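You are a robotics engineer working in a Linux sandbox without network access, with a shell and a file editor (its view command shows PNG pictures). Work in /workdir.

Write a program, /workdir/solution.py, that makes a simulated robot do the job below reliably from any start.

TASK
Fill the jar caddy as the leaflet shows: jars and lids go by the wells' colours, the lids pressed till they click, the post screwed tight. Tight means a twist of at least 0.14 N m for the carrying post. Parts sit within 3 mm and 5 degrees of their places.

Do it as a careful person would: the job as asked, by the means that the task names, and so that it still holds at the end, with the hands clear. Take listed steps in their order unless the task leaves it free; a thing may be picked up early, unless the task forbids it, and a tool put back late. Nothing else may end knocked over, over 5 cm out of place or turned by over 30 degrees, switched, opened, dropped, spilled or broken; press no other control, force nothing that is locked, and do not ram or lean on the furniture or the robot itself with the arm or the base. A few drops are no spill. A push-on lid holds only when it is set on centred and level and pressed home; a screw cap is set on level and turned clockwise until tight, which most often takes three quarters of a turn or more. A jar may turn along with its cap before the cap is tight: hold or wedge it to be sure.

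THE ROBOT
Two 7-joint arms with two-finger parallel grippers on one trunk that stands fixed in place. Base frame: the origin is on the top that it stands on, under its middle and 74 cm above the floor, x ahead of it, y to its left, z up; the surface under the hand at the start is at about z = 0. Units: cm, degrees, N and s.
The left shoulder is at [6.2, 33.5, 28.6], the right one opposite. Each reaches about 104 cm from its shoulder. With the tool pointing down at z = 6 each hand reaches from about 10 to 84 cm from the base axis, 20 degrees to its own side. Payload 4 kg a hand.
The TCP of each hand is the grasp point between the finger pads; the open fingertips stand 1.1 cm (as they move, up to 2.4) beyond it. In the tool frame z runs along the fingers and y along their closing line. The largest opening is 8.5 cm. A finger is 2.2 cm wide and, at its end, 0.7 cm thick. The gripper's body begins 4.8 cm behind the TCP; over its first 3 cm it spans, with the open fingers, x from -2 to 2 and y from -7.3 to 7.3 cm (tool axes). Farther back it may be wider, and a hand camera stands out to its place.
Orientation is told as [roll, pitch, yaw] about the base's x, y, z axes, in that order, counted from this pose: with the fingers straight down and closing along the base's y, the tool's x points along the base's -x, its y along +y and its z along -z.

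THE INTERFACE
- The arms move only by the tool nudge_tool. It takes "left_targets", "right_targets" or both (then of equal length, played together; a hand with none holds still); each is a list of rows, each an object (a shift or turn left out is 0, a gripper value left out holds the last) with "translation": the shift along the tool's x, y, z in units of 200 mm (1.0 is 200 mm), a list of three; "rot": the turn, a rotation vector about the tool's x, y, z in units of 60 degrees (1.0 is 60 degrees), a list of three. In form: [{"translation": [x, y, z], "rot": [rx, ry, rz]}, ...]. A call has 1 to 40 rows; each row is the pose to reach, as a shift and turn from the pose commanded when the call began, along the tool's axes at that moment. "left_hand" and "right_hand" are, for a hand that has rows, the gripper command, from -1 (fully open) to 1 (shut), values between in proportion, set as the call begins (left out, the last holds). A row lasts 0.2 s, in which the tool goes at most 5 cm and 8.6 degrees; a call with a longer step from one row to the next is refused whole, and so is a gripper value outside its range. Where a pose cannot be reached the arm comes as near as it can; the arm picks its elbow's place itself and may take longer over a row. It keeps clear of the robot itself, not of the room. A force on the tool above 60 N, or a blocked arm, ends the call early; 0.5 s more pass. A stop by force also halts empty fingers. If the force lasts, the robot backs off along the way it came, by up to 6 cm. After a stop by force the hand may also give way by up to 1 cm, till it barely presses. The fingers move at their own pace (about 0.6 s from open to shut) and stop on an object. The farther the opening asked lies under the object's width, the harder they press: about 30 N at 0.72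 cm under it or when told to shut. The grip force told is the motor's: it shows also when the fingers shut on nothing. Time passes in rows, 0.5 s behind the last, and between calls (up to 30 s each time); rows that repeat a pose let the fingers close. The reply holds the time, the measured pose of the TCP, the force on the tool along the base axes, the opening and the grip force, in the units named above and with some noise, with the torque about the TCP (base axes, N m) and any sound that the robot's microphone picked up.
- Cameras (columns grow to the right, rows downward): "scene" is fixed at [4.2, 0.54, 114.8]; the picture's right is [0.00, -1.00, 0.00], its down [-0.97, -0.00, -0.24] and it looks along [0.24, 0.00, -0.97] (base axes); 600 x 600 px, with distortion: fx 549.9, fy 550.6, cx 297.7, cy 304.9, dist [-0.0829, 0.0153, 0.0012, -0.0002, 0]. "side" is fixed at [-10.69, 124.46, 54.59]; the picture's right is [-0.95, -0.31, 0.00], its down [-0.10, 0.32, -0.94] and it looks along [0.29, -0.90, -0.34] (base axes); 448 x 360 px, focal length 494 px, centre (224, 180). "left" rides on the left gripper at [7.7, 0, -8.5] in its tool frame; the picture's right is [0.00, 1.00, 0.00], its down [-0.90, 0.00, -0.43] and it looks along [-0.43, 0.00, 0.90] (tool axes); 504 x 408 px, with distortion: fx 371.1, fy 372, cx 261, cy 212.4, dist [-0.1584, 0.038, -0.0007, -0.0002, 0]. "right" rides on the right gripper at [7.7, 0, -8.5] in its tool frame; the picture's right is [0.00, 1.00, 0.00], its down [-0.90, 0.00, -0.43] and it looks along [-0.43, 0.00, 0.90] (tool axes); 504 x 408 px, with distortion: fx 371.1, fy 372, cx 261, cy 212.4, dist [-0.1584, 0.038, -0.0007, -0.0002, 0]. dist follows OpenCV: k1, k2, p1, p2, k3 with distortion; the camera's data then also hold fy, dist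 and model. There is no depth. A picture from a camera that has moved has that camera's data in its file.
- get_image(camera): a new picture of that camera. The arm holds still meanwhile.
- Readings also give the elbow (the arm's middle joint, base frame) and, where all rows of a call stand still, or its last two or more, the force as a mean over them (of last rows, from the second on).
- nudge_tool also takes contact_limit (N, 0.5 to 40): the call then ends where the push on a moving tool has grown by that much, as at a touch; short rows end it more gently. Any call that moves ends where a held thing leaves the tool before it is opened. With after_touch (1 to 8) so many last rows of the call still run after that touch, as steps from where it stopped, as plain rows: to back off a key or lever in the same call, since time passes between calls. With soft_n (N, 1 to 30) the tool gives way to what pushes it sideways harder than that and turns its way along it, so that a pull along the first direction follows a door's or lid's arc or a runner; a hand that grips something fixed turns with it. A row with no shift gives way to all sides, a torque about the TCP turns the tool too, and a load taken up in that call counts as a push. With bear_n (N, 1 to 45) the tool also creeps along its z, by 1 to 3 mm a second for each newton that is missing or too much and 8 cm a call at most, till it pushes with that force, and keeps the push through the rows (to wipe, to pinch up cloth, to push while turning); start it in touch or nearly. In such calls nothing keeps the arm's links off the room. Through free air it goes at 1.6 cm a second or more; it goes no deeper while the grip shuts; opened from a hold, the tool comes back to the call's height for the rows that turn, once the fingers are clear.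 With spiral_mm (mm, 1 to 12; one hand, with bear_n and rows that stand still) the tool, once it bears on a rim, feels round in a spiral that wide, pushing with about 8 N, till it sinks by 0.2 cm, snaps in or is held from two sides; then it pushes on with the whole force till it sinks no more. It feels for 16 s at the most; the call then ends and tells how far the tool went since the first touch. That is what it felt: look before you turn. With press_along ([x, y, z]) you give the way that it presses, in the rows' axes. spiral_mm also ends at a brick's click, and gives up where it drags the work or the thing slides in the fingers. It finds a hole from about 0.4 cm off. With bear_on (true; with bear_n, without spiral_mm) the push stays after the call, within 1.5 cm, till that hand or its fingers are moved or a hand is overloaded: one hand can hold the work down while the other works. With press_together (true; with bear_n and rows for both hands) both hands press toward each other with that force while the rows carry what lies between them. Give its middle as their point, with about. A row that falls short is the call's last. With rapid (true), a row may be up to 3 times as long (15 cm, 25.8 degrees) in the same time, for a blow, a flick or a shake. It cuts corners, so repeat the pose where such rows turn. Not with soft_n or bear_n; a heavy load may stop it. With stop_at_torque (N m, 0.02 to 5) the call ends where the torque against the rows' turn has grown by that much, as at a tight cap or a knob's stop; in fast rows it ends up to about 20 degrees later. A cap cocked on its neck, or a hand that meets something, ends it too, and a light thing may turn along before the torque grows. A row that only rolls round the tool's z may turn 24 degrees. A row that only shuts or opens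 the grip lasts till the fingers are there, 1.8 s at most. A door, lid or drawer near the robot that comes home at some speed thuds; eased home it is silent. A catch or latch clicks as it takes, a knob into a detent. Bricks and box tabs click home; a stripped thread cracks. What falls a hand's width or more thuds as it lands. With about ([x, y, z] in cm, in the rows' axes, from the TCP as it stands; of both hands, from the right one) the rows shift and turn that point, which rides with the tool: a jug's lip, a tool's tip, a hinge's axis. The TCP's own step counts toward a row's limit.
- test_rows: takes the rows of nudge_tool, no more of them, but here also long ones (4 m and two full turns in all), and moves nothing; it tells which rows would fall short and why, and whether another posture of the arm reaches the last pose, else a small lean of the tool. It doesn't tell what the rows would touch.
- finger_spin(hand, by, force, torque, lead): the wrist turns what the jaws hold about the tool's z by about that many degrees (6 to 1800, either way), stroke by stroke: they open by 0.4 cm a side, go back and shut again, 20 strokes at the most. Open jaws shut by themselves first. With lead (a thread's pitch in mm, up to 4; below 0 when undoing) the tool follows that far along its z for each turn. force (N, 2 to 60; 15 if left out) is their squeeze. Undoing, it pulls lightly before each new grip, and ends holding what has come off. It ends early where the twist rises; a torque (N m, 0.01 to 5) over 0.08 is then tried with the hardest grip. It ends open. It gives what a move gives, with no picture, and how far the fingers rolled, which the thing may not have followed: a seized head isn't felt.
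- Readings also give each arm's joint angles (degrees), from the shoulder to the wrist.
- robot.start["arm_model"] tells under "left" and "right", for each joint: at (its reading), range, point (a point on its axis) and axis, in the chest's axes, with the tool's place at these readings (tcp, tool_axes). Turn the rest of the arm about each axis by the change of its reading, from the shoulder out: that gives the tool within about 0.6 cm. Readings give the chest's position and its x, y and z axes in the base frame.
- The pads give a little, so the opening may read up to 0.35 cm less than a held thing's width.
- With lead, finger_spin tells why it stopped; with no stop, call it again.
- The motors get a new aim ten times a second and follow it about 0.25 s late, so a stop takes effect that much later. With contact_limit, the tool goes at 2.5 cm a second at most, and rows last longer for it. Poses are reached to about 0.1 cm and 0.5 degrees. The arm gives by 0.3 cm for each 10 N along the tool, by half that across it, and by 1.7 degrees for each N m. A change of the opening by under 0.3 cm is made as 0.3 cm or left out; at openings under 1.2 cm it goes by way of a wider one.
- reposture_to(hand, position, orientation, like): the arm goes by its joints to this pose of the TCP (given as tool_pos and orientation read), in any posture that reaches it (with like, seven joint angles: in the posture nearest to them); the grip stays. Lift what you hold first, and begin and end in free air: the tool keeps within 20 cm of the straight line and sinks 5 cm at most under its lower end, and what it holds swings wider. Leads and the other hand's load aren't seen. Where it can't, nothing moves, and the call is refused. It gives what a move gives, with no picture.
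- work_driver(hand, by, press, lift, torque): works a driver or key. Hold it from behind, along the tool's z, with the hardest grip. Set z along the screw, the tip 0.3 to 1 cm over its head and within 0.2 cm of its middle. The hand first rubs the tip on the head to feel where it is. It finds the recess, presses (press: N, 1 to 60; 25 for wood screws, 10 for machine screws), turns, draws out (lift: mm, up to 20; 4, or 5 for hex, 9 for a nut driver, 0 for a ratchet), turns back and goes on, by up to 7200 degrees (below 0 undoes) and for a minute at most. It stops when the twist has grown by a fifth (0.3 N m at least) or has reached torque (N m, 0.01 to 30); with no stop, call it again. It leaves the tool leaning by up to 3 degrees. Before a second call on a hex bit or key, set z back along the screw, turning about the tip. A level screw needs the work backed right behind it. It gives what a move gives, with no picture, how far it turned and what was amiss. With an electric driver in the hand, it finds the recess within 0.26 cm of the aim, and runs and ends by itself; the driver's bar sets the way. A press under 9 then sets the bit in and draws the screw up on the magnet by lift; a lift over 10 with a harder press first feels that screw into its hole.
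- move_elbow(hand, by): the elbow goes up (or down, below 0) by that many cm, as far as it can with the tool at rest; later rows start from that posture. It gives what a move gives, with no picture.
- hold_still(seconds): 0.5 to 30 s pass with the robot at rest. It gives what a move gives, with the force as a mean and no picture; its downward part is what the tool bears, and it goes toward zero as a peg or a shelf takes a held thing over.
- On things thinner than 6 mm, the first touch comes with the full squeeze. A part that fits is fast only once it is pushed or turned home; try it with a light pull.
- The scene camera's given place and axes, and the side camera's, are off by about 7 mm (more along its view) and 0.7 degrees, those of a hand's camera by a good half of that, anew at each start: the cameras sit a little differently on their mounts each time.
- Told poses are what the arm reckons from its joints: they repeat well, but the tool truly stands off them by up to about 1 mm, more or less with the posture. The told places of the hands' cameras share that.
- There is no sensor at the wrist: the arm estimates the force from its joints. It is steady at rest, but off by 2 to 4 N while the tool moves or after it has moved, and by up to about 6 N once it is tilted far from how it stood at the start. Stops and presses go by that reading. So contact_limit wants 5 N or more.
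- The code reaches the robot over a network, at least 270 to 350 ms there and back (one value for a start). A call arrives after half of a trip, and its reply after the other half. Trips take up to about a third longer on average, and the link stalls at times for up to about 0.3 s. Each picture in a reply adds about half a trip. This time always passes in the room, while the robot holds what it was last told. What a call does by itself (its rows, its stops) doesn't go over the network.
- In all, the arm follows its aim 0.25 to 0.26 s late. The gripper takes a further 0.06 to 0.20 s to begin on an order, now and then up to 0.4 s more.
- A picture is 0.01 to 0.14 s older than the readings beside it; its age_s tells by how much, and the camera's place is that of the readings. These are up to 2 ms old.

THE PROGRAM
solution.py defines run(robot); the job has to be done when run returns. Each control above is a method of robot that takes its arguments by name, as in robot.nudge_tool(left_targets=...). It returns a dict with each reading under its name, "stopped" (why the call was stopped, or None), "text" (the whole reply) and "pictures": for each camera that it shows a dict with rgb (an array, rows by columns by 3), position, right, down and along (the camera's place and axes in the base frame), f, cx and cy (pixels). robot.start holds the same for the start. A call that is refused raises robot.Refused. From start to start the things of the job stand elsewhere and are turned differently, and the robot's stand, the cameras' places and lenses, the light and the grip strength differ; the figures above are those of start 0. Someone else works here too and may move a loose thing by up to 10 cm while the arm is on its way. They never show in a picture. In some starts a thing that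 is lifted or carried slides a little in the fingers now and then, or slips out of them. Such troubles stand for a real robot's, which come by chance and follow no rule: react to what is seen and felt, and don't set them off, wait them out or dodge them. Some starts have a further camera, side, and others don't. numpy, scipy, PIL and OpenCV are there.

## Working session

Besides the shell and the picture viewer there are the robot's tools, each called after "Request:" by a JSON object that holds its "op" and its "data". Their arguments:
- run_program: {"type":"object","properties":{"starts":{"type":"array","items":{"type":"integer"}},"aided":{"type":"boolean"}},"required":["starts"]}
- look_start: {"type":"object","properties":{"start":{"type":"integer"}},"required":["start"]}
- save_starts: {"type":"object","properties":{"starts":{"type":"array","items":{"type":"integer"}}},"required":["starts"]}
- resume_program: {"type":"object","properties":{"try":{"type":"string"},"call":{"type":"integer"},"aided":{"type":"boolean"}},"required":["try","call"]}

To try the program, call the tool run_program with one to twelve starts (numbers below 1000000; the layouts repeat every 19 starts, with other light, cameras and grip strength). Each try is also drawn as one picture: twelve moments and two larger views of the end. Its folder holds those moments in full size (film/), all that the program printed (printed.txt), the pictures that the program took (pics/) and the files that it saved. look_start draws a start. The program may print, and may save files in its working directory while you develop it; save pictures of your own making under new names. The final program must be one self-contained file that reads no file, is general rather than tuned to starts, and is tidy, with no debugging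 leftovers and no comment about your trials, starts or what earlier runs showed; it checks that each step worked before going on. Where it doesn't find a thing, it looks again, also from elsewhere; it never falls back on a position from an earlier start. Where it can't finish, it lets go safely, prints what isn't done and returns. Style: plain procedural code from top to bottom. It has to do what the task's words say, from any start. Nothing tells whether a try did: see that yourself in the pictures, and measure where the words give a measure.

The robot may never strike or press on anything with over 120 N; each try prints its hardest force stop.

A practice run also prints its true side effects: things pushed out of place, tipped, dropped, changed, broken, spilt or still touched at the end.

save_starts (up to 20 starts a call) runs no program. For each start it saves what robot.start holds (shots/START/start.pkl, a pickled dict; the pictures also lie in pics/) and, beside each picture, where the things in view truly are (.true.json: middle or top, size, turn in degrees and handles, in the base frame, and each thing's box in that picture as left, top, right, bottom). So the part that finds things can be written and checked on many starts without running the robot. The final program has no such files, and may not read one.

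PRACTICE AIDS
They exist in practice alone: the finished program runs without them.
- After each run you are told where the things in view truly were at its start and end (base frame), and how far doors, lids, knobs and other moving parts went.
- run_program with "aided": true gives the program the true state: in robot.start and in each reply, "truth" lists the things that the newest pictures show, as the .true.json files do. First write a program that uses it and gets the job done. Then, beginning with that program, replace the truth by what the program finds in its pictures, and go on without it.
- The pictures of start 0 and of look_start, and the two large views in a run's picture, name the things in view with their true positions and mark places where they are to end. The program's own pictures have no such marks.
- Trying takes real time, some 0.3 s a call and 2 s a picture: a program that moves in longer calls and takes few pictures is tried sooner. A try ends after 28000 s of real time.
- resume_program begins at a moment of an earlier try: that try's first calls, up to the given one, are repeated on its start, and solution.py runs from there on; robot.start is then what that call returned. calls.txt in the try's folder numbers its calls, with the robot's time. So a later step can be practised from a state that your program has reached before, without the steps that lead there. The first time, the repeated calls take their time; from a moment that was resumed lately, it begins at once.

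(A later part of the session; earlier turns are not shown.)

```bash
cd /workdir; cat src/b_vision.py
```

```text
# ---------------------------------------------------------------- pictures

def camera_pose(picture, mount=None):
    """The camera's place and axes, corrected for how it sits on the hand."""
    mount = STATE['mount'][picture['hand']] if mount is None else mount
    axes = picture['axes']
    return picture['eye'] + axes @ mount[:3], axes @ cv2.Rodrigues(np.radians(mount[3:]))[0]


def project(picture, points, mount=None):
    eye, axes = camera_pose(picture, mount)
    x, y, depth = np.moveaxis((points - eye) @ axes, -1, 0)
    depth = np.maximum(depth, .5)
    x, y = x / depth, y / depth
    k1, k2, p1, p2 = picture['dist'][:4]
    r2 = np.minimum(x * x + y * y, 1.5)
    gain = 1 + (k1 + k2 * r2) * r2 + 2 * (p1 * y + p2 * x)
    (fx, _, cx), (_, fy, cy) = picture['lens'][:2]
    return np.stack([fx * (x * gain + p2 * r2) + cx, fy * (y * gain + p1 * r2) + cy], -1)


def paint_over(mask, picture, points):
    pixels = np.clip(project(picture, points), -4000, 4000).astype(np.int32)
    cv2.fillConvexPoly(mask, cv2.convexHull(pixels), 0)


def prepare_picture(raw, hand, opening):
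    """A picture with its camera's data and the mask of what the robot itself doesn't hide."""
    u, _, v = np.linalg.svd(np.array([raw['right'], raw['down'], raw['along']], float).T)
    picture = dict(hand=hand, rgb=np.asarray(raw['rgb'], np.float32), eye=np.array(raw['position'], float),
                   axes=u @ v, dist=np.array(raw.get('dist', np.zeros(5)), float), maps={},
                   lens=np.array([[raw['f'], 0, raw['cx']], [0, raw.get('fy', raw['f']), raw['cy']], [0, 0, 1.]]))
    picture['opening'] = opening
    return picture


def open_view(picture, part=None, point=None):
    """Mask of the pixels that show neither the robot nor another part in front of point."""
    mask = np.ones(picture['rgb'].shape[:2], np.uint8)
    eye, axes = camera_pose(picture)
    tool = picture['axes'] @ np.array([[0, 1, 0], np.cross(CAMERA_ALONG, [0, 1, 0]), CAMERA_ALONG])
    for piece in finger_pieces(picture['opening']):
        paint_over(mask, picture, picture['eye'] + (piece - CAMERA_AT) @ tool.T)
    columns = [(shoulder[:2], 5, 32) for shoulder in SHOULDERS.values()] + [((2, 0), 6, 12), ((0, 0), 4, 40)]
    bodies = [np.concatenate([radius * circle(12) + [x, y, z] for z in np.linspace(0, height, 9)])
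              for (x, y), radius, height in columns]
    for other in PARTS.values():
        if other is not part and other['foot'] is not None:
            alike = part is not None and other['colour'] == part['colour'] and part['foot'] is None
            if alike or point is None or np.linalg.norm(mark_of(other) - eye) < np.linalg.norm(point - eye):
                bodies += list(rim_points(other['kind'], other['foot'], other['axis']).reshape(-1, 24, 3))
    for body in bodies:
        ahead = unit(body - eye) @ axes[:, 2] > .5
        if ahead.sum() > 2:
            paint_over(mask, picture, body[ahead])
    return cv2.erode(mask, np.ones((5, 5), np.uint8), borderValue=0)


def find_white(pictures):
    """The colour that grey things have in a camera's pictures."""
    pixels = np.concatenate([picture['rgb'][:250:4, ::4].reshape(-1, 3) for picture in pictures])
    pixels = pixels[(pixels.max(1) < 245) & (pixels.min(1) > 30)]
    tints = np.log(pixels / pixels.mean(1, keepdims=True))
    white = np.median(tints, 0)
    for _ in range(3):
        off = np.linalg.norm(tints - white, axis=1)
        white = np.median(tints[off <= np.percentile(off, 60)], 0)
    return np.exp(white)


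def ramp(values, low, high):
    return np.clip((values - low) / (high - low), 0, 1)


def paint_map(picture, paint):
    """How much each pixel looks like the paint, from 0 to 1; for 'shade', how dark it is."""
    maps = picture['maps']
    if not maps:
        maps['smooth'] = cv2.GaussianBlur(picture['rgb'], (0, 0), .8) / STATE['white'][picture['hand']]
        red, green, blue = cv2.split(maps['smooth'])
        value = np.maximum(np.maximum(red, green), blue) + 20
        a, b = (red - (green + blue) / 2) / value, .866 * (green - blue) / value
        maps.update(hue=np.degrees(np.arctan2(b, a)), saturation=np.hypot(a, b), shade=-2 * np.log(value))
    if paint not in maps:
        shade, saturation = maps['shade'], maps['saturation']
        if paint in PAINTS:
            hue, spread, low, high = PAINTS[paint]
            maps[paint] = np.exp(-(((maps['hue'] - hue + 180) % 360 - 180) / spread) ** 2) * ramp(saturation, low, high)
        elif paint == 'metal':
            blurred = cv2.GaussianBlur(shade, (0, 0), 1)
            slope = np.hypot(cv2.Sobel(blurred, -1, 1, 0), cv2.Sobel(blurred, -1, 0, 1)) / 8
            maps[paint] = cv2.GaussianBlur(ramp(slope, .015, .08) * ramp(saturation, .35, .2), (0, 0), 1.5)
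        else:
            size = int(np.clip(2400 / picture['eye'][2], 50, 240)) | 1
            kernel, blurred = np.ones((size, size), np.uint8), cv2.GaussianBlur(shade, (0, 0), 3)
            if paint == 'black':
                maps[paint] = ramp(shade - cv2.morphologyEx(blurred, cv2.MORPH_OPEN, kernel), .25, .7)
            else:
                maps[paint] = ramp(shade - cv2.medianBlur(np.uint8((blurred + 12) * 40), size) / 40 + 12, .7, -.3)
            maps[paint] = np.float32(maps[paint] * ramp(saturation, .3, .15))
    return maps[paint]


def look_up(image, pixels):
    """The image's values at the nearest pixels; its border stands for all that lies outside."""
    return image[np.clip(pixels[..., 1] + .5, 0, image.shape[0] - 1).astype(int),
                 np.clip(pixels[..., 0] + .5, 0, image.shape[1] - 1).astype(int)]


def climb(score, guesses, step, rounds=7, count=300):
    """The best scoring row near the guesses, by trying ever smaller changes of the best ones."""
    random = np.random.default_rng(0)
    for k in range(rounds):
        best = guesses[np.argsort(-score(guesses))[:max(3, 24 - 4 * k)]]
        changes = random.normal(size=(count, len(step))) * step * .68 ** k
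        guesses = np.concatenate([best, best[random.integers(len(best), size=count)] + changes])
    scores = score(guesses)
    return guesses[scores.argmax()], scores.max()


def find_edges(picture, mask, outline, reach):
    """Seeks an outline's edges across its line. Gives the points, the pixels found, the normals, their number."""
    points, tangents, outward, paints = outline
    pixels = project(picture, points)
    normals = unit(project(picture, points + .01 * tangents) - pixels) @ [[0, 1], [-1, 0]]
    normals *= np.sign(dot(normals, project(picture, points + .01 * outward) - pixels) + 1e-9)[:, None]
    scales = picture['lens'][0, 0] / np.linalg.norm(points - picture['eye'], axis=1)
    seen = (look_up(mask, pixels + 2 * normals) & look_up(mask, pixels - 2 * normals)) > 0
    points, pixels, normals, scales, paints = (a[seen] for a in (points, pixels, normals, scales, paints))
    if not seen.any():
        return points, pixels, normals, 0
    spans = np.maximum(reach * scales, 2)[:, None]
    steps = np.arange(-np.ceil(spans.max()) - 4, np.ceil(spans.max()) + 4.1, .5)
    lines = np.float32(pixels[:, None] + steps[:, None] * normals[:, None])
    likeness = np.zeros(lines.shape[:2])
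    for paint in set(paints):
        likeness[paints == paint] = look_up(paint_map(picture, paint), lines[paints == paint])
    colours = cv2.remap(picture['maps']['smooth'], lines, None, cv2.INTER_LINEAR, borderMode=cv2.BORDER_REPLICATE)
    slopes = np.linalg.norm(colours[:, 8:-4] - colours[:, 4:-8], axis=-1) * look_up(mask, lines[:, 6:-6])
    drops = np.clip(likeness[:, :-12] - likeness[:, 12:], 0, 1)
    drops[paints == 'metal'] = 0
    steps = steps[6:-6]
    peaks = (slopes >= np.roll(slopes, 1, 1)) & (slopes >= np.roll(slopes, -1, 1)) & (abs(steps) <= spans)
    merit = np.sqrt(slopes) * (.25 + drops) * np.exp(-.7 * (steps / spans) ** 2) * peaks
    best = merit.argmax(1)[:, None]
    top = np.take_along_axis(slopes, best, 1)
    weights = np.maximum(slopes - .7 * top, 0) * (abs(steps - steps[best]) <= 2) + 1e-12
    shifts = (weights @ steps / weights.sum(1))[:, None]
    found = (merit.max(1) > 0) & (top[:, 0] > 5)
    return points[found], (pixels + shifts * normals)[found], normals[found], seen.sum()


def soften(errors, scale):
    """Residuals whose squares grow only slowly for outliers."""
    return np.sign(errors) * scale * np.sqrt(np.log1p((errors / scale) ** 2))


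# ---------------------------------------------------------------- finding the caddy, the mats and the leaflet

def find_flat(pictures, paint, inner, outer, low, high):
    """The pose (x, y, yaw) at which the inner points show most of the paint and the outer ones least."""
    masks = [open_view(picture) for picture in pictures]

    def score(poses):
        total = count = 0
        for picture, mask in zip(pictures, masks):
            ins, outs = (project(picture, from_flat(poses, local)) for local in (inner, outer))
            seen = look_up(mask, ins) & look_up(mask, outs)
            image = paint_map(picture, paint)
            total = total + seen * np.clip(look_up(image, ins) - look_up(image, outs), -.5, 1)
            count = count + seen
        return (total / (count + .3)).mean(-1)

    guesses = np.random.default_rng(0).uniform(low, high, (5000, 3))
    return climb(score, guesses, np.array([1.5, 1.5, 5]), rounds=8)


def border_pairs(half, height, offsets):
    """Pairs of points inside and outside a rectangle's border."""
    along = np.linspace(-.8, .8, 5)
    places = np.array([p for side in (-1, 1) for t in along for p in ((side, t), (t, side))])
    normals = np.trunc(places)
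    return [np.concatenate([np.c_[places * half + sign * offset * normals, np.full(len(places), height)]
                            for offset in offsets]) for sign in (-1, 1)]


def ring_outline(pose):
    around = circle(32)
    local = (WELLS[:, None] + RING_RADIUS * around).reshape(-1, 3)
    outward = from_flat((0, 0, pose[2]), np.tile(around, (len(WELLS), 1)))
    return from_flat(pose, local), np.cross(UP, outward), outward, np.repeat(ROOM['wells'], len(around))


def ring_likeness(pictures, pose, radii):
    """For each well and each colour, how much of that colour lies round the well."""
    total, count = np.zeros((len(WELLS), len(COLOURS))), np.zeros((len(WELLS), 1))
    local = WELLS[:, None, None] + circle(24)[:, None] * np.array(radii)[:, None]
    for picture in pictures:
        pixels = project(picture, from_flat(pose, local.reshape(-1, 3)).reshape(local.shape))
        seen = look_up(open_view(picture), pixels).min(-1)
        count += seen.sum(1, keepdims=True)
        for k, colour in enumerate(COLOURS):
            total[:, k] += (look_up(paint_map(picture, colour), pixels).max(-1) * seen).sum(1)
    return total / (count + 3)


def fit_caddy(pictures, reaches, calibrate=False):
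    """Fits the caddy's pose to its rings, and the cameras' mounts if asked. Gives the share of edges that agree."""
    masks = [open_view(picture) for picture in pictures]
    start = ROOM['caddy']
    for reach in reaches:
        pose = ROOM['caddy']
        edges = [find_edges(picture, mask, ring_outline(pose), reach) for picture, mask in zip(pictures, masks)]

        def errors(values):
            mounts = dict(zip(HANDS, values[3:].reshape(-1, 6)))
            return np.concatenate([
                dot(project(picture, from_flat(values[:3], to_flat(pose, points)), mounts.get(picture['hand']))
                    - pixels, normals) for picture, (points, pixels, normals, _) in zip(pictures, edges)])

        values = np.concatenate([pose, *STATE['mount'].values()]) if calibrate else pose
        values = least_squares(lambda v: np.r_[soften(errors(v), max(.7, 4 * reach)), (v[:3] - start) * [1, 1, 2], v[3:]],
                               values, x_scale=1., diff_step=None, max_nfev=12).x
        ROOM['caddy'] = values[:3]
        STATE['mount'].update(zip(HANDS, values[3:].reshape(-1, 6)))
    return (abs(errors(values)) < 1.5).sum() / (sum(edge[3] for edge in edges) + 10)


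def find_caddy(pictures):
    """Finds the caddy by its outline and reads the colours of its wells."""
    pose, score = find_flat(pictures, 'any', *border_pairs(CADDY_HALF, CADDY_TOP, (.7, 1.6)), (15, -35, 0), (58, 35, 180))
    if score < .25:
        return False
    radii = (2, 2.3, 2.55, 2.8, 3.1)
    if 'wells' in ROOM:
        order = [COLOURS.index(colour) for colour in ROOM['wells']]
        pose = max((pose, pose + [0, 0, 180]), key=lambda p: ring_likeness(pictures, p, radii)[:, order].trace())
    else:
        likeness = ring_likeness(pictures, pose, radii)
        ROOM['wells'] = [COLOURS[k] for k in linear_sum_assignment(-likeness)[1]]
    ROOM['caddy'] = pose
    return True


def find_furniture(pictures):
    """Finds the two mats beside the caddy and the leaflet behind it."""
    pairs = border_pairs(MAT_HALF, MAT_TOP, (.3, .8, 1.6))
    ROOM['mats'] = []
    for hand, side in HANDS.items():
        own = [picture for picture in pictures if picture['hand'] == hand]
        near, far = sorted(ROOM['caddy'][1] + side * np.array([15, 48]))
        pose, score = find_flat(own, 'shade', *pairs, (24, near, -20), (48, far, 20))
        if score > .3:
            ROOM['mats'].append(pose)
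    slope = np.array([np.cos(LEAFLET_LEAN), 0, np.sin(LEAFLET_LEAN)])
    drawings = [(15, 6.2), (5, 6), (-5, 7.5), (-15, 7.1), (15, 20.3), (5, 20.2), (-5, 20.2), (-15, 20.2)]
    shifts = [((0, 0), (0, -4.6)), ((-2.5, -.5), (-2.5, -4.6)), ((2.5, .3), (2.5, -3.8)),
              ((2, .8), (2, 4.4)), ((-2.5, .3), (-2.5, 4.4)), ((3, 0), (5, -1.5)), ((-3, -.5), (-5, 1.5))]
    inked, blank = (np.array([(up + shift[k][1]) * slope + [0, across + shift[k][0], 0]
                              for across, up in drawings for shift in shifts]) for k in (0, 1))
    ahead = [picture for picture in pictures if picture['axes'][0, 2] > .05]
    ROOM['leaflet'], score = find_flat(ahead, 'shade', inked, blank, (42, -28, -15), (64, 28, 15))
    return score


# ---------------------------------------------------------------- finding the parts

def paint_of(part, paint):
    return {'own': part['colour'], 'filling': FILLINGS.get(part['colour'])}.get(paint, paint)


def face_points(kind):
    """Sample points of a part's faces, with their normals, weights and paints."""
    samples = []
    for low, r_low, high, r_high, paint, weight in SHAPES[kind]['faces']:
        length = np.hypot(high - low, r_high - r_low)
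        shares = (np.arange(np.ceil(length / 1.2)) + .5) / np.ceil(length / 1.2)
        for share in shares:
            radius = r_low + share * (r_high - r_low)
            around = circle(10 if radius > .8 else 6)
            for outward in around[around[:, 0] > (-2 if abs(r_high - r_low) > .5 else .2)]:
                samples.append((radius * outward + (low + share * (high - low)) * UP,
                                ((high - low) * outward + (r_low - r_high) * UP) / length,
                                weight * radius * length / len(shares) / len(around), paint))
    return [np.array(column) for column in zip(*samples)]


def part_scores(part, views, feet, axes):
    """For poses of a part: how well the views show it there, from 0 to 1, and in how many views it shows."""
    local, normals, areas, paints = face_points(part['kind'])
    low, high, radius = SHAPES[part['kind']]['solids'][-1]
    middles = feet + (low + high) / 2 * axes
    total, shown = np.zeros(len(feet)), np.zeros(len(feet))
    for picture, mask in views:
        eye = camera_pose(picture)[0]
        frames = np.swapaxes(frame_about(axes, eye - feet), 1, 2)
        points = feet[:, None] + local @ frames
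        weights = areas * np.maximum(dot(normals @ frames, unit(eye - points)), 0)
        pixels = project(picture, points)
        seen = weights * look_up(mask, pixels)
        likeness = np.zeros(seen.shape)
        for paint in set(paints):
            likeness[:, paints == paint] = look_up(paint_map(picture, paint_of(part, paint)), pixels[:, paints == paint])
        around = circle(14) @ np.swapaxes(frame_about(unit(eye - middles), axes), 1, 2)
        along = dot(around, axes[:, None])[..., None]
        halo = project(picture, middles[:, None] + np.clip(3 * along, -1, 1) * (high - low) / 2 * axes[:, None]
                       + radius * unit(around - along * axes[:, None]) + .45 * around)
        outside = look_up(paint_map(picture, part['colour']), halo) * look_up(mask, halo)
        share = seen.sum(1) / (weights.sum(1) + 1e-9)
        weight = share ** 2 * np.minimum(40 / np.linalg.norm(eye - middles, axis=1), 1)
        total += weight * (dot(seen, likeness) / (seen.sum(1) + 1e-9) - .7 * outside.mean(1))
        shown += weight
    return total / (shown + .15), shown


def unrest(kind, feet, axes):
    """A penalty for poses that sink into what is under them or float above it."""
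    points = rim_points(kind, feet, axes, 8)
    gap = (points[..., 2] - ground_height(points)).min(-1)
    return .12 * np.maximum(-gap - .15, 0) + .04 * np.clip(gap - .3, 0, 3)


def match_part(part, views, marks, axes, step, resting=True):
    """The best pose of a part near the guessed ones, by its colours. Gives the score, the foot and the axis."""
    mark = SHAPES[part['kind']]['mark']

    def score(rows):
        axes = unit(rows[:, 3:])
        feet = rows[:, :3] - mark * axes
        return part_scores(part, views, feet, axes)[0] - (unrest(part['kind'], feet, axes) if resting else 0)

    row, best = climb(score, np.c_[marks, axes], step, rounds=6, count=120)
    return best, row[:3] - mark * unit(row[3:]), unit(row[3:])


def part_outline(part, foot, axis, eye):
    """The edges that a part shows to the eye: points, tangents, outward directions and paints."""
    shape, edges = SHAPES[part['kind']], []
    frame = frame_about(axis, eye - foot)
    away, _, level = (eye - foot) @ frame
    for station, radius, paint, side, end in shape['rims']:
        outward = circle(int(16 * radius))
        near = (away * outward[:, 0] - radius) / np.hypot(away, level - station)
        end_shows = (level - station) * side < 0
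        shows = near > .08
        if end_shows and end != 'band':
            shows = (near < -.03) | (end == 'disc')
        edges += [(radius * way + station * UP, np.cross(UP, way), way if end_shows and end != 'band' else -side * UP, paint)
                  for way in outward[shows]]
    for low, r_low, high, r_high, paint in shape['sides']:
        for share in np.linspace(0, 1, 5):
            radius, station = r_low + share * (r_high - r_low), low + share * (high - low)
            if away > 1.3 * radius and away > .25 * abs(level - station):
                for side in (-1, 1):
                    way = np.array([radius / away, side * np.sqrt(1 - (radius / away) ** 2), 0])
                    edges.append((radius * way + station * UP, UP, way, paint))
    points, tangents, outward, paints = (np.array(column) for column in zip(*edges))
    rays = points[:, None] + unit([away, 0, level] - points)[:, None] * np.arange(.5, 12, .4)[:, None]
    hidden = np.zeros(len(points), bool)
    for low, r_low, high, r_high, _, _ in shape['faces']:
        if high > low:
            radii = np.interp(rays[..., 2], (low, high), (r_low, r_high), left=0, right=0)
            hidden |= (np.hypot(rays[..., 0], rays[..., 1]) < radii - .06).any(1)
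    paints = np.array([paint_of(part, paint) for paint in paints])
    return tuple(a[~hidden] for a in (foot + points @ frame.T, tangents @ frame.T, outward @ frame.T, paints))


def fit_part(part, views, foot, axis, leeway, reaches=(.45, .3, .2, .12, .12)):
    """Fits a part's pose to its edges, within a leeway in cm. Gives the share that agrees, the foot and the axis."""
    pivot = foot + SHAPES[part['kind']]['mark'] * axis
    values = np.zeros(6)

    def moved(points, values, inverse=False):
        turn = cv2.Rodrigues(values[3:] / 4)[0]
        return (points - pivot - values[:3]) @ turn + pivot if inverse else (points - pivot) @ turn.T + pivot + values[:3]

    for reach in reaches:
        base, tip = moved(np.array([foot, foot + axis]), values)
        edges = [find_edges(picture, mask, part_outline(part, base, tip - base, camera_pose(picture)[0]), reach)
                 for picture, mask in views]
        fixed = [moved(edge[0], values, inverse=True) for edge in edges]

        def errors(values):
            return np.concatenate([dot(project(picture, moved(points, values)) - edge[1], edge[2])
                                   for (picture, _), points, edge in zip(views, fixed, edges)])

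        values = least_squares(lambda v: np.r_[soften(errors(v), max(.8, 6 * reach)), v / leeway], values, max_nfev=10).x
    base, tip = moved(np.array([foot, foot + axis]), values)
    return (abs(errors(values)) < 1.3).sum() / (sum(edge[3] for edge in edges) + 5), base, tip - base


def views_of(part, pictures, point):
    """The pictures that have the point in their field, each with its mask."""
    inside = [picture for picture in pictures
              if (abs(project(picture, point) - picture['lens'][:2, 2]) < picture['lens'][:2, 2] + 20).all()]
    return [(picture, open_view(picture, part, point)) for picture in inside]


def colour_spots(part, pictures):
    """The places in space at which the pictures agree best on a patch of the part's colour."""
    masks, spots = [], []
    for picture in pictures:
        eye, axes = camera_pose(picture)
        masks.append(open_view(picture, part))
        image = paint_map(picture, part['colour']) * masks[-1]
        _, _, stats, middles = cv2.connectedComponentsWithStats(np.uint8(cv2.GaussianBlur(image, (0, 0), 2) > .35))
        for middle in middles[1:][stats[1:, cv2.CC_STAT_AREA] > 25]:
            ray = axes @ np.append(cv2.undistortPoints(middle[None, None], picture['lens'], picture['dist']), 1)
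            spots += [eye + ray * (z - eye[2]) / ray[2] for z in (1.2, 2.3, 3.4, 4.4, 6, 8, 11, 14) if ray[2] < -.3]
    spots = np.reshape(spots, (-1, 3))
    sides = [mat[1] for mat in ROOM['mats']] if len(ROOM['mats']) == 2 else (45, -45)
    spots = spots[(spots[:, 0] > -6) & (spots[:, 0] < 72) & (spots[:, 1] < sides[0] + 30) & (spots[:, 1] > sides[1] - 30)]
    total, count = np.zeros(len(spots)), np.zeros(len(spots))
    for picture, mask in zip(pictures, masks):
        pixels, width = project(picture, spots), 500 / picture['eye'][2]
        image = paint_map(picture, part['colour'])
        patch = cv2.blur(image, (int(2.5 * width),) * 2) - cv2.blur(image, (int(7 * width),) * 2)
        total += look_up(patch, pixels) * look_up(mask, pixels)
        count += look_up(mask, pixels)
    merit, chosen = total / (count + .5) - .004 * spots[:, 2], []
    for k in np.argsort(-merit):
        if merit[k] > .03 and all(np.linalg.norm(spots[k, :2] - spot[:2]) > 3 for spot in chosen):
            chosen.append(spots[k])
    return chosen[:5]


def judge_pose(part, views, foot, axis, leeway=1., resting=True):
    """Fits a guessed pose to the edges. Gives how sure the result is, from 0 to 1, the foot and the axis."""
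    agreed, foot, axis = fit_part(part, views, foot, axis, leeway)
    colour = part_scores(part, views, foot[None], axis[None])[0][0]
    return agreed * np.sqrt(max(colour, 0)) - (unrest(part['kind'], foot, axis) if resting else 0), foot, axis


def pose_at(part, views, spot):
    """Tries a part standing, lying and leaning at a spot. Gives the best sureness, foot and axis."""
    leaning = [np.cos(slant) * UP + np.sin(slant) * circle(12) for slant in (.35, .7, 1.1)]
    families = [(UP[None], (0, 0, 0)), (circle(36), (.15, .15, .04)), (np.concatenate(leaning), (.15, .15, .1))]
    best = (0, None, None)
    for rank, (axes, turn) in enumerate(families):
        axes = np.resize(axes, (540, 3))
        marks = spot + np.random.default_rng(0).normal(size=axes.shape) * [.7, .7, .8]
        score, foot, axis = match_part(part, views, marks, axes, np.r_[.6, .6, .6, turn])
        if score < .2:
            continue
        poses = [(foot, axis)]
        if part['kind'] == 'jar':
            poses.append((foot + 2 * SHAPES['jar']['mark'] * axis, -axis))
        for pose in poses:
            sure, foot, axis = judge_pose(part, views, *pose)
            if part['kind'] == 'lid' and axis[2] < 0:
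                foot, axis = foot + 2 * SHAPES['lid']['mark'] * axis, -axis
            best = max(best, (sure - .02 * rank, foot, axis), key=lambda match: match[0])
        if best[0] > .8:
            break
    return best


def detect_part(part, pictures):
    """The most likely pose of a part anywhere in the pictures. Gives the sureness, the foot and the axis."""
    best = (0, None, None)
    for spot in colour_spots(part, pictures):
        if best[0] < .7:
            best = max(best, pose_at(part, views_of(part, pictures, spot), spot), key=lambda match: match[0])
    return best


def find_parts(pictures):
    """Looks in the pictures for all parts whose place isn't known; the surest claims a place first."""
    missing = {name: part for name, part in PARTS.items() if part['foot'] is None}
    matches = {}
    while missing:
        for name, part in missing.items():
            if name not in matches:
                matches[name] = detect_part(part, pictures)
        name = max(missing, key=lambda name: matches[name][0])
        part, (sure, foot, axis) = missing.pop(name), matches.pop(name)
        part['score'] = sure
        if sure < .3:
            return
        part.update(foot=foot, axis=axis)
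        matches = {name: (sure, foot, axis) for name, (sure, foot, axis) in matches.items()
                   if foot is None or solid_distance(part, mark_of(dict(PARTS[name], foot=foot, axis=axis))) > 1}


def solid_distance(part, points):
    along = (points - part['foot']) @ part['axis']
    across = np.sqrt(np.maximum(dot(points - part['foot'], points - part['foot']) - along ** 2, 0))
    return np.min([corner_distance(abs(along - (low + high) / 2) - (high - low) / 2, across - radius)
                   for low, high, radius in SHAPES[part['kind']]['solids']], axis=0)


def corner_distance(*gaps):
    """The distance from a body, given how far a point lies beyond each of its faces."""
    return np.sqrt(sum(np.maximum(gap, 0) ** 2 for gap in gaps)) + np.minimum(np.max(gaps, axis=0), 0)


def list_parts():
    PARTS.clear()
    for kind, colour in [(kind, colour) for kind in ('jar', 'lid') for colour in COLOURS] + [('post', 'wood')]:
        name = 'post' if kind == 'post' else f'{colour} {kind}'
        PARTS[name] = dict(name=name, kind=kind, colour=colour, foot=None, axis=None, placed=False)
```

```bash
cd /workdir; cat dl.py t1.py t2.py t5.py xlib.py src/arm0.py; cat solution.py
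```

```text
import pickle, numpy as np, cv2
np.set_printoptions(precision=3,suppress=True,linewidth=200)
def load(run,name):
    d=pickle.load(open(f'runs/{run}/{name}.pkl','rb')); c=list(d['pictures'])[0]; P=d['pictures'][c]; P['cam']=c; P['r']=d
    return P
def bgr(P): return np.ascontiguousarray(P['rgb'][:,:,::-1])
from scipy.spatial.transform import Rotation as Rot
from scipy.optimize import least_squares
from scipy.ndimage import map_coordinates
def camRp(P,fix=None):
    R=np.array([P['right'],P['down'],P['along']]).T; p=np.array(P['position'],float)
    u,s,vt=np.linalg.svd(R); R=u@vt
    if fix is not None:
        p=p+R@fix[:3]; R=R@Rot.from_rotvec(fix[3:6],degrees=True).as_matrix()
    return R,p
def proj(P,X,fix=None):
    R,p=camRp(P,fix); c=(np.asarray(X,float)-p)@R
    x=c[...,0]/c[...,2]; y=c[...,1]/c[...,2]
    k1,k2,p1,p2,k3=P.get('dist',np.zeros(5)); r2=x*x+y*y; g=1+k1*r2+k2*r2*r2+k3*r2**3
    xd=x*g+2*p1*x*y+p2*(r2+2*x*x); yd=y*g+p1*(r2+2*y*y)+2*p2*x*y
    return np.stack([P['f']*xd+P['cx'],P.get('fy',P['f'])*yd+P['cy']],-1)
def ortho(P,o,ex,ey,w,h,s,fix=None):
    a,b=np.meshgrid(np.arange(-w/2*s,w/2*s)/s,np.arange(-h/2*s,h/2*s)/s)
    X=np.array(o)+a[...,None]*np.array(ex)+b[...,None]*np.array(ey)
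    uv=proj(P,X,fix).astype(np.float32)
    return cv2.remap(bgr(P),uv[...,0],uv[...,1],cv2.INTER_CUBIC)
def grid(im,w,h,s,step=1):
    for x in np.arange(-int(w/2),int(w/2)+1,step):
        c=int((x+w/2)*s); cv2.line(im,(c,0),(c,8),(255,255,0),1); cv2.putText(im,str(x),(c-5,20),0,0.35,(255,255,0),1)
        for y in np.arange(-int(h/2),int(h/2)+1,step): cv2.circle(im,(c,int((y+h/2)*s)),1,(255,255,0),-1)
    for y in np.arange(-int(h/2),int(h/2)+1,step):
        c=int((y+h/2)*s); cv2.putText(im,str(y),(2,c+4),0,0.35,(255,255,0),1)
    return im
import glob
def survey(s):
    return pickle.load(open(glob.glob(f'runs/01[23]_start{s}/log.pkl')[0],'rb'))
STARTS=[38,20,21,22,23,24,25,26,27,28,48,30,31,32,33,34,35,36,37]
def calsurvey(s):
    q=pickle.load(open('cal1.pkl','rb'))[s]; L=survey(s)
    for P in L:
        if P['cam']!='scene':
            R,p=camRp(P,q[5:11] if P['cam']=='left' else q[11:17]); P['position']=p; P['right'],P['down'],P['along']=R.T
    return L,q
import time,sys,importlib
from dl import *
import clean as C
def setup(st):
    L=survey(st); C.ROOM.clear(); C.PARTS.clear()
    C.STATE.update(mount={h:np.zeros(6) for h in C.HANDS},white={})
    P=[dict(C.prepare_picture(p,p['cam'],8.5),tag=p['tag']) for p in L[:24]]
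    for h in C.HANDS: C.STATE['white'][h]=np.float32(C.find_white([p for p in P if p['hand']==h and p['tag']=='s']))
    return L,P
if __name__=='__main__':
  OUT={}
  for st in STARTS:
    L,P=setup(st); T={t['name']:t for p in L for t in p['truth']}; c=T['jar caddy']; q=pickle.load(open('cal1.pkl','rb'))[st]
    t=time.time(); S=[p for p in P if p['tag']=='s']
    ok=C.find_caddy([P[i] for i in (3,5,7,15,17,19)]); e0=C.ROOM['caddy']-q[:3]; t1=time.time()
    a=C.fit_caddy([p for p in P if p['tag']=='c']+[P[i] for i in (3,7,15,19)],(.8,.6,.4,.25,.15,.15),True); t2=time.time()
    s=C.find_furniture(S); t3=time.time()
    print(st,ok,e0.round(1),(C.ROOM['caddy']-q[:3]).round(2),''.join(w[0] for w in C.ROOM['wells']),round(a,2),abs(np.r_[C.STATE['mount']['left'],C.STATE['mount']['right']]-q[5:]).max().round(2),np.array(C.ROOM['mats']).round(1).ravel(),C.ROOM['leaflet'].round(1),round(s,2),np.diff([t,t1,t2,t3]).round(1))
    OUT[st]=(dict(C.ROOM),dict(C.STATE['mount']))
  pickle.dump(OUT,open('room.pkl','wb'))
from t1 import *
from mont import montage
JAR=dict(zip(C.COLOURS,['chilli','lemon zest','pistachio','caper','cumin','salt','pepper','garlic']))
def tname(p): return JAR[p['colour']]+' jar' if p['kind']=='jar' else p['name']
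def overlay(pic,parts=None,s=1):
    im=cv2.resize(np.uint8(pic['rgb'][:,:,::-1]),None,fx=s,fy=s,interpolation=cv2.INTER_CUBIC)
    def dots(X,c):
        for u in C.project(pic,X):
            if abs(u).max()<2000: cv2.circle(im,tuple(np.int32(((u+.5)*s-.5)*16)),8 if s<2 else 16,c,-1,cv2.LINE_AA,4)
    for p in (C.PARTS.values() if parts is None else parts):
        if p['foot'] is not None: dots(C.part_outline(p,p['foot'],p['axis'],C.camera_pose(pic)[0])[0],(255,255,0))
    for m in C.ROOM.get('mats',[]): dots(C.from_flat(m,C.box_points((-13.85,-12.95,.8),(13.85,12.95,.8),1)[(abs(C.box_points((-13.85,-12.95,.8),(13.85,12.95,.8),1)[:,:2])>[13.8,12.9]).any(1)]),(0,255,0))
    if 'leaflet' in C.ROOM: dots(C.from_flat(C.ROOM['leaflet'],[(.25,y,.43) for y in range(-21,22)]+[(.5*t,y,.866*t) for t in range(30) for y in (-21,21)]),(0,0,255))
    return im
def one(st):
    L,P=setup(st); T={t['name']:t for p in L for t in p['truth']}
    room,mount=pickle.load(open('room.pkl','rb'))[st]; C.ROOM.update(room); C.STATE['mount']=mount; C.list_parts()
    S=[p for p in P if p['tag']=='s']; t=time.time(); C.find_parts(S); out=f'{st} {time.time()-t:.0f}s '; E=[]
    for n,p in C.PARTS.items():
        if p['foot'] is None: out+=f"[{n} MISSING {p.get('score',0):.2f}] "; continue
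        tl=C.angle_between(p['axis'],C.UP); tr=T.get(tname(p)); sc=round(p['score'],2); bad=sc<.55
        e=None
        if tr:
            e=p['foot']+p['axis']*C.SHAPES[p['kind']]['solids'][0][1]/2-tr['centre']; E.append(np.r_[e,tl-tr['tilt'],p['kind']=='jar']); bad|=abs(e).max()>.4 or abs(tl-tr['tilt'])>7; e=e.round(1)
        if bad: out+=f"[{n} {sc} e{e} tilt {tl:.0f}/{tr and tr['tilt']}] "
    cv2.imwrite(f'v/o{st}.png',np.hstack([overlay(P[i]) for i in (5,7,14,17)]))
    return out,E
if __name__=='__main__':
    from multiprocessing import Pool
    E=[]
    for o,e in Pool(2).imap(one,[int(a) for a in sys.argv[1:]] or STARTS): print(o); E+=e
    E=np.array(E)
    for k in (0,1): print(np.median(E[E[:,4]==k],0),np.percentile(abs(E[E[:,4]==k]),90,0))
from t2 import *
def ready(st,known=True):
    L,P=setup(st); T={t['name']:t for p in L for t in p['truth']}
    room,mount=pickle.load(open('room.pkl','rb'))[st]; C.ROOM.update(room); C.STATE['mount']=mount; C.list_parts()
    for p in C.PARTS.values():
        t=T.get(tname(p))
        if t and known and t['tilt']<25: p.update(foot=np.array(t['centre'])-C.UP*C.SHAPES[p['kind']]['solids'][0][1]/2,axis=C.UP)
    return [p for p in P if p['tag']=='s'],T
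if __name__=='__main__':
  ims=[]
  for st,name in ((38,'orange jar'),(38,'black jar'),(23,'black jar'),(23,'orange jar'),(26,'yellow jar'),(30,'blue jar'),(33,'black jar'),(31,'black jar')):
    S,T=ready(st); p=C.PARTS[name]; p['foot']=None; c=np.array(T[tname(p)]['centre'])
    sp=C.colour_spots(p,S); V=C.views_of(p,S,c)
    j=C.judge_pose(p,V,c-3*C.UP,C.UP)
    print(st,name,c,'spots',np.array(sp).round().tolist(),'region',C.part_scores(p,V,(c-3*C.UP)[None],C.UP[None]),'judge',round(j[0],2))
    row=[]
    for pic,m in V[:6]:
        u=np.clip(C.project(pic,c),50,[454,358]).astype(int); sl=np.s_[u[1]-50:u[1]+50,u[0]-50:u[0]+50]
        row+=[np.uint8(pic['rgb'][sl][:,:,::-1]),np.uint8(np.dstack([C.paint_map(pic,p['colour'])[sl]*255]*2+[np.maximum(C.paint_map(pic,p['colour'])[sl]*255,120*(1-m[sl]))]))]
    ims+=row+[np.zeros((100,100,3),np.uint8)]*(12-len(row))
  montage(ims,'v/a.png',12,1.5)
import numpy as np, cv2, pickle, time
from scipy.spatial.transform import Rotation as Rot
R0=np.diag([-1.,1.,-1.])
S={}
def ori(rpy): return Rot.from_euler('xyz',rpy,degrees=True).as_matrix()@R0
def rpy(R): return Rot.from_matrix(R@R0).as_euler('xyz',degrees=True)
def note(r):
    S['r']=r
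    return r
def pose(h):
    r=S['r']; return np.array(r[h+'_tool_pos'],float), ori(r[h+'_orientation'])
def rows_to(h,p,R,step=4.5,turn=8.0):
    p0,Ra=pose(h)
    d=Ra.T@(np.array(p,float)-p0); w=Rot.from_matrix(Ra.T@R).as_rotvec(degrees=True)
    n=max(1,int(np.ceil(max(np.linalg.norm(d)/step,np.linalg.norm(w)/turn))))
    return [{'translation':list(d*k/n/20),'rot':list(w*k/n/60)} for k in range(1,n+1)]
def go(h,p,R,grip=None,step=4.5,turn=8.0,**kw):
    rows=rows_to(h,p,R,step,turn)
    a={h+'_targets':rows[:40]}
    if grip is not None: a[h+'_hand']=grip
    r=note(S['robot'].nudge_tool(**a,**kw))
    return r
def snap(c,name=None):
    r=S['robot'].get_image(camera=c)
    P=r['pictures'][c]
    if name: pickle.dump({**S['r'],**r},open(name+'.pkl','wb'))
    return P
def brief(r,h):
    print(r['time_s'],h,r[h+'_tool_pos'],r[h+'_orientation'],'F',r[h+'_contact_force'],'T',r[h+'_ft_torque'],'w',r[h+'_grip_width'],r[h+'_finger_force'],'J',r[h+'_joint angles'],'stop',r['stopped'],list(r.get('pictures',{})))
CAM=np.array([7.7,0,-8.5]); CAL=np.array([-0.4315,0,0.9021])
def RR(yaw,tilt=0,roll=0):
    return Rot.from_euler('z',yaw,degrees=True).as_matrix()@ori([roll,tilt,0])
def aim(h,pt,dist,yaw,tilt,roll=0):
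    R=RR(yaw,tilt,roll); c=np.array(pt,float)-R@CAL*dist
    return go(h,c-R@CAM,R)
def G(w): return float(np.clip(1-2*w/8.5,-1,1))
def hold(h,grip,n=4):
    return note(S['robot'].nudge_tool(**{h+'_targets':[{}]*n,h+'_hand':grip}))
def go2(h,p,R,**kw):
    go(h,p,R,**kw); return go(h,p,R)
def truth(name,c='scene'):
    for t in S['robot'].get_image(camera=c)['truth']:
        if t['name']==name: print(t); return np.array(t['centre'])
def extra(r):
    for l in r['text'].split('\n'):
        if not l.startswith(('left_','right_','chest','time_s','truth')): print('   >>',l[:400])
SG={'left':np.array([-1,1,1,1,1,1,1]),'right':np.array([1,1,-1,1,-1,1,-1])}
SH={'left':np.array([6,33,28.58]),'right':np.array([6,-33,28.58])}
def ik(h,p,R,psi=0):
    W=np.array(p)-30.95*R[:,2]-SH[h]; d=np.linalg.norm(W); e=W/d; L1,L2=42.08,31.44
    a=(L1*L1-L2*L2+d*d)/(2*d); b=np.sqrt(max(L1*L1-a*a,1e-3))
    side=np.cross([0,0,1],e); side/=np.linalg.norm(side); up=np.cross(e,side)
    E=a*e+b*(np.cos(np.radians(psi))*up+np.sin(np.radians(psi))*side)
    u=E/np.linalg.norm(E); f=(W-E)/np.linalg.norm(W-E); n=np.cross(u,f); n/=np.linalg.norm(n)
    q=np.zeros(7)
    q[:3]=Rot.from_matrix(np.array([np.cross(n,u),n,u]).T).as_euler('ZYZ',degrees=True)
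    if abs(q[2])>90: q[:3]=[q[0]+180,-q[1],q[2]+180]
    q[3]=np.degrees(np.arccos(u@f))
    q[4:]=Rot.from_matrix(np.array([np.cross(n,f),n,f])@R@np.diag([-1,-1,1])).as_euler('ZYZ',degrees=True)
    return np.round((q*SG[h]+180)%360-180,1)
def rep(h,p,R,psi=0):
    q=ik(h,p,R,psi); t=time.time()
    r=note(S['robot'].reposture_to(hand=h,position=[float(x) for x in p],orientation=[float(x) for x in rpy(R)],like=[float(x) for x in q])); print('rep',q,round(time.time()-t,1)); brief(r,h); extra(r); return r
import numpy as np, cv2, pickle
from scipy.spatial.transform import Rotation as Rot
UP=np.array([0,0,1.]); R0=np.diag([-1.,1.,-1.])
SG={'left':np.array([-1,1,1,1,1,1,1]),'right':np.array([1,1,-1,1,-1,1,-1])}
SH={'left':np.array([6,33,28.58]),'right':np.array([6,-33,28.58])}
L1,L2,L3=42.08,31.44,30.95
CAM=np.array([7.7,0,-8.5]); CAL=np.array([-0.4315,0,0.9021])
S={}; LOG=[]
def ori(rpy): return Rot.from_euler('xyz',rpy,degrees=True).as_matrix()@R0
def rpy(R): return Rot.from_matrix(R@R0).as_euler('xyz',degrees=True)
def RR(yaw,tilt=0): return ori([0,tilt,yaw])
def fk(h,q):
    A=Rot.from_euler('ZYZ',q[:,:3],degrees=True); B=A*Rot.from_euler('y',q[:,3:4],degrees=True); C=B*Rot.from_euler('ZYZ',q[:,4:],degrees=True)
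    E=SH[h]+L1*A.apply(UP); W=E+L2*B.apply(UP)
    return W+L3*C.apply(UP), C.as_matrix()*[-1,-1,1]
def ik(h,p,R):
    W=p-L3*R[:,2]-SH[h]; d=np.linalg.norm(W); q=np.zeros(7)
    q[0]=np.arctan2(W[1],W[0]); q[3]=np.arccos(np.clip((d*d-L1*L1-L2*L2)/(2*L1*L2),-1,1))
    q[1]=np.arccos(W[2]/d)-np.arctan2(L2*np.sin(q[3]),L1+L2*np.cos(q[3]))
    M=Rot.from_euler('ZY',[q[0],q[1]+q[3]]).as_matrix().T@(R*[-1,-1,1])
    q[4:]=np.arctan2(M[1,2],M[0,2]),np.arccos(M[2,2]),np.arctan2(M[2,1],-M[2,0])
    return np.degrees(q)
def pose(h): return np.array(S['r'][h+'_tool_pos']),ori(S['r'][h+'_orientation'])
def joints(h): return np.array(S['r'][h+'_joint angles'])*SG[h]
def travel(h,p,R):
    p=np.array(p,float); q1=ik(h,p,R); q0=joints(h); p0,Ra=pose(h)
    t=np.linspace(0,1,200)[:,None]; P,Rs=fk(h,q0+t*(q1-q0)); P+=(1-t)*(p0-P[0])+t*(p-P[-1])
    rr=Rot.from_matrix(Rs)
    cost=np.r_[0,np.cumsum(np.maximum(np.linalg.norm(np.diff(P,axis=0),axis=1)/4.3,np.degrees((rr[:-1].inv()*rr[1:]).magnitude())/7.5))]
    idx=np.minimum(np.searchsorted(cost,np.linspace(0,cost[-1],int(cost[-1])+2)[1:]),199)
    while len(idx):
        part,idx=idx[:20],idx[20:]
        p0,Ra=pose(h)
        rows=[{'translation':list(Ra.T@(P[i]-p0)/20),'rot':list(Rot.from_matrix(Ra.T@Rs[i]).as_rotvec(degrees=True)/60)} for i in part]
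        try: S['r']=S['robot'].nudge_tool(**{h+'_targets':rows})
        except S['robot'].Refused as e: print('refused',e); break
    err=np.linalg.norm(pose(h)[0]-p); dq=joints(h)-q1
    print(S['r']['time_s'],h,p.round(),q1.round(),'dq',dq.round(),'err',round(err,2),S['r']['stopped'])
    if err>1 or abs(dq[4:]).max()>25:
        try: S['r']=S['robot'].reposture_to(hand=h,position=list(p),orientation=list(rpy(R)),like=list(q1*SG[h])); print('  rep',S['r']['time_s'],(joints(h)-q1).round())
        except S['robot'].Refused as e: print('refused',e)
def snap(h,tag):
    r=S['robot'].get_image(camera=h); P=dict(r['pictures'][h]); P.update(cam=h,tag=tag,r={k:v for k,v in S['r'].items() if k not in('pictures','arm_model')},truth=r.get('truth')); LOG.append(P); return r
def view(h,c,yaw,tilt,tag):
    R=RR(yaw,tilt); travel(h,np.array(c)-R@CAM,R); return snap(h,tag)
def run(robot):
    S['robot']=robot; S['r']=robot.start
    T={t['name']:t for t in robot.start['truth']}; c=np.array(T['jar caddy']['centre'])
    for h,s in (('right',-1),('left',1)):
        travel(h,[32,s*52,32],RR(s*140))
    for h,s in (('left',1),('right',-1)):
        view(h,[34,s*54,40],s*260,0,'s'); view(h,[50,s*44,42],s*195,3,'s'); view(h,[52,s*14,42],s*175,3,'s'); view(h,[33,s*6,40],s*90,0,'s')
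        az=np.degrees(np.arctan2(c[1]-s*33,c[0]-6))
        for y,t,d,off in ((65,12,25,5),(150,-5,24,-5),(210,15,27,5),(295,-5,23,-4)):
            R=RR(az+s*y,t); view(h,c+R[:,1]*off-R@CAL*d-R[:,0]*3,az+s*y,t,'c')
        travel(h,[32,s*52,32],RR(s*180))
    snap('scene','scene')
    pickle.dump(LOG,open('log.pkl','wb'))
import numpy as np, cv2, pickle
from scipy.spatial.transform import Rotation as Rot
UP=np.array([0,0,1.]); R0=np.diag([-1.,1.,-1.])
SG={'left':np.array([-1,1,1,1,1,1,1]),'right':np.array([1,1,-1,1,-1,1,-1])}
SH={'left':np.array([6,33,28.58]),'right':np.array([6,-33,28.58])}
L1,L2,L3=42.08,31.44,30.95
CAM=np.array([7.7,0,-8.5]); CAL=np.array([-0.4315,0,0.9021])
S={}; LOG=[]
def ori(rpy): return Rot.from_euler('xyz',rpy,degrees=True).as_matrix()@R0
def rpy(R): return Rot.from_matrix(R@R0).as_euler('xyz',degrees=True)
def RR(yaw,tilt=0): return ori([0,tilt,yaw])
def fk(h,q):
    A=Rot.from_euler('ZYZ',q[:,:3],degrees=True); B=A*Rot.from_euler('y',q[:,3:4],degrees=True); C=B*Rot.from_euler('ZYZ',q[:,4:],degrees=True)
    E=SH[h]+L1*A.apply(UP); W=E+L2*B.apply(UP)
    return W+L3*C.apply(UP), C.as_matrix()*[-1,-1,1]
def ik(h,p,R):
    W=p-L3*R[:,2]-SH[h]; d=np.linalg.norm(W); q=np.zeros(7)
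    q[0]=np.arctan2(W[1],W[0]); q[3]=np.arccos(np.clip((d*d-L1*L1-L2*L2)/(2*L1*L2),-1,1))
    q[1]=np.arccos(W[2]/d)-np.arctan2(L2*np.sin(q[3]),L1+L2*np.cos(q[3]))
    M=Rot.from_euler('ZY',[q[0],q[1]+q[3]]).as_matrix().T@(R*[-1,-1,1])
    q[4:]=np.arctan2(M[1,2],M[0,2]),np.arccos(M[2,2]),np.arctan2(M[2,1],-M[2,0])
    return np.degrees(q)
def pose(h): return np.array(S['r'][h+'_tool_pos']),ori(S['r'][h+'_orientation'])
def joints(h): return np.array(S['r'][h+'_joint angles'])*SG[h]

def travel(h,p,R):
    p=np.array(p,float); q1=ik(h,p,R)
    try: S['r']=S['robot'].reposture_to(hand=h,position=list(p),orientation=list(rpy(R)),like=list(q1*SG[h]))
    except S['robot'].Refused as e: print('refused',h,p.round(),e); return False
    if S['r']['stopped'] or abs(joints(h)-q1).max()>15: print(S['r']['time_s'],h,p.round(),(joints(h)-q1).round(),S['r']['stopped'])
    return True
def snap(h,tag):
    r=S['robot'].get_image(camera=h); P=dict(r['pictures'][h]); P.update(cam=h,tag=tag,r={k:v for k,v in S['r'].items() if k not in('pictures','arm_model')},truth=r.get('truth')); LOG.append(P); return r
def view(h,c,yaw,tilt,tag):
    R=RR(yaw,tilt); travel(h,np.array(c)-R@CAM,R); return snap(h,tag)
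def run(robot):
    S['robot']=robot; S['r']=robot.start
    T={t['name']:t for t in robot.start['truth']}; c=np.array(T['jar caddy']['centre']) if 'jar caddy' in T else np.array([37,0,2.3])
    for h,s in sorted((('right',-1),('left',1)),key=lambda a:-a[1]*pose(a[0])[0][1]):
        travel(h,[32,s*52,32],RR(s*140))
    for h,s in (('left',1),('right',-1)):
        for (x,y,z),yaw,t in [((24,56,38),195,8),((36,62,40),265,5),((56,50,42),195,10),((54,16,42),170,5),((24,15,38),170,6),((33,6,40),90,0),((44,36,40),75,3),((36,12,38),15,0)]:
            view(h,[x,s*y,z],s*yaw,t,'s')
        az=np.degrees(np.arctan2(c[1]-s*33,c[0]-6))
        for y,t,d,off in ((65,12,25,5),(150,-5,24,-5),(210,15,27,5),(295,-5,23,-4)):
            R=RR(az+s*y,t); view(h,c+R[:,1]*off-R@CAL*d-R[:,0]*3,az+s*y,t,'c')
        travel(h,[32,s*52,32],RR(s*180))
    snap('scene','scene')
    pickle.dump(LOG,open('log.pkl','wb'))
```

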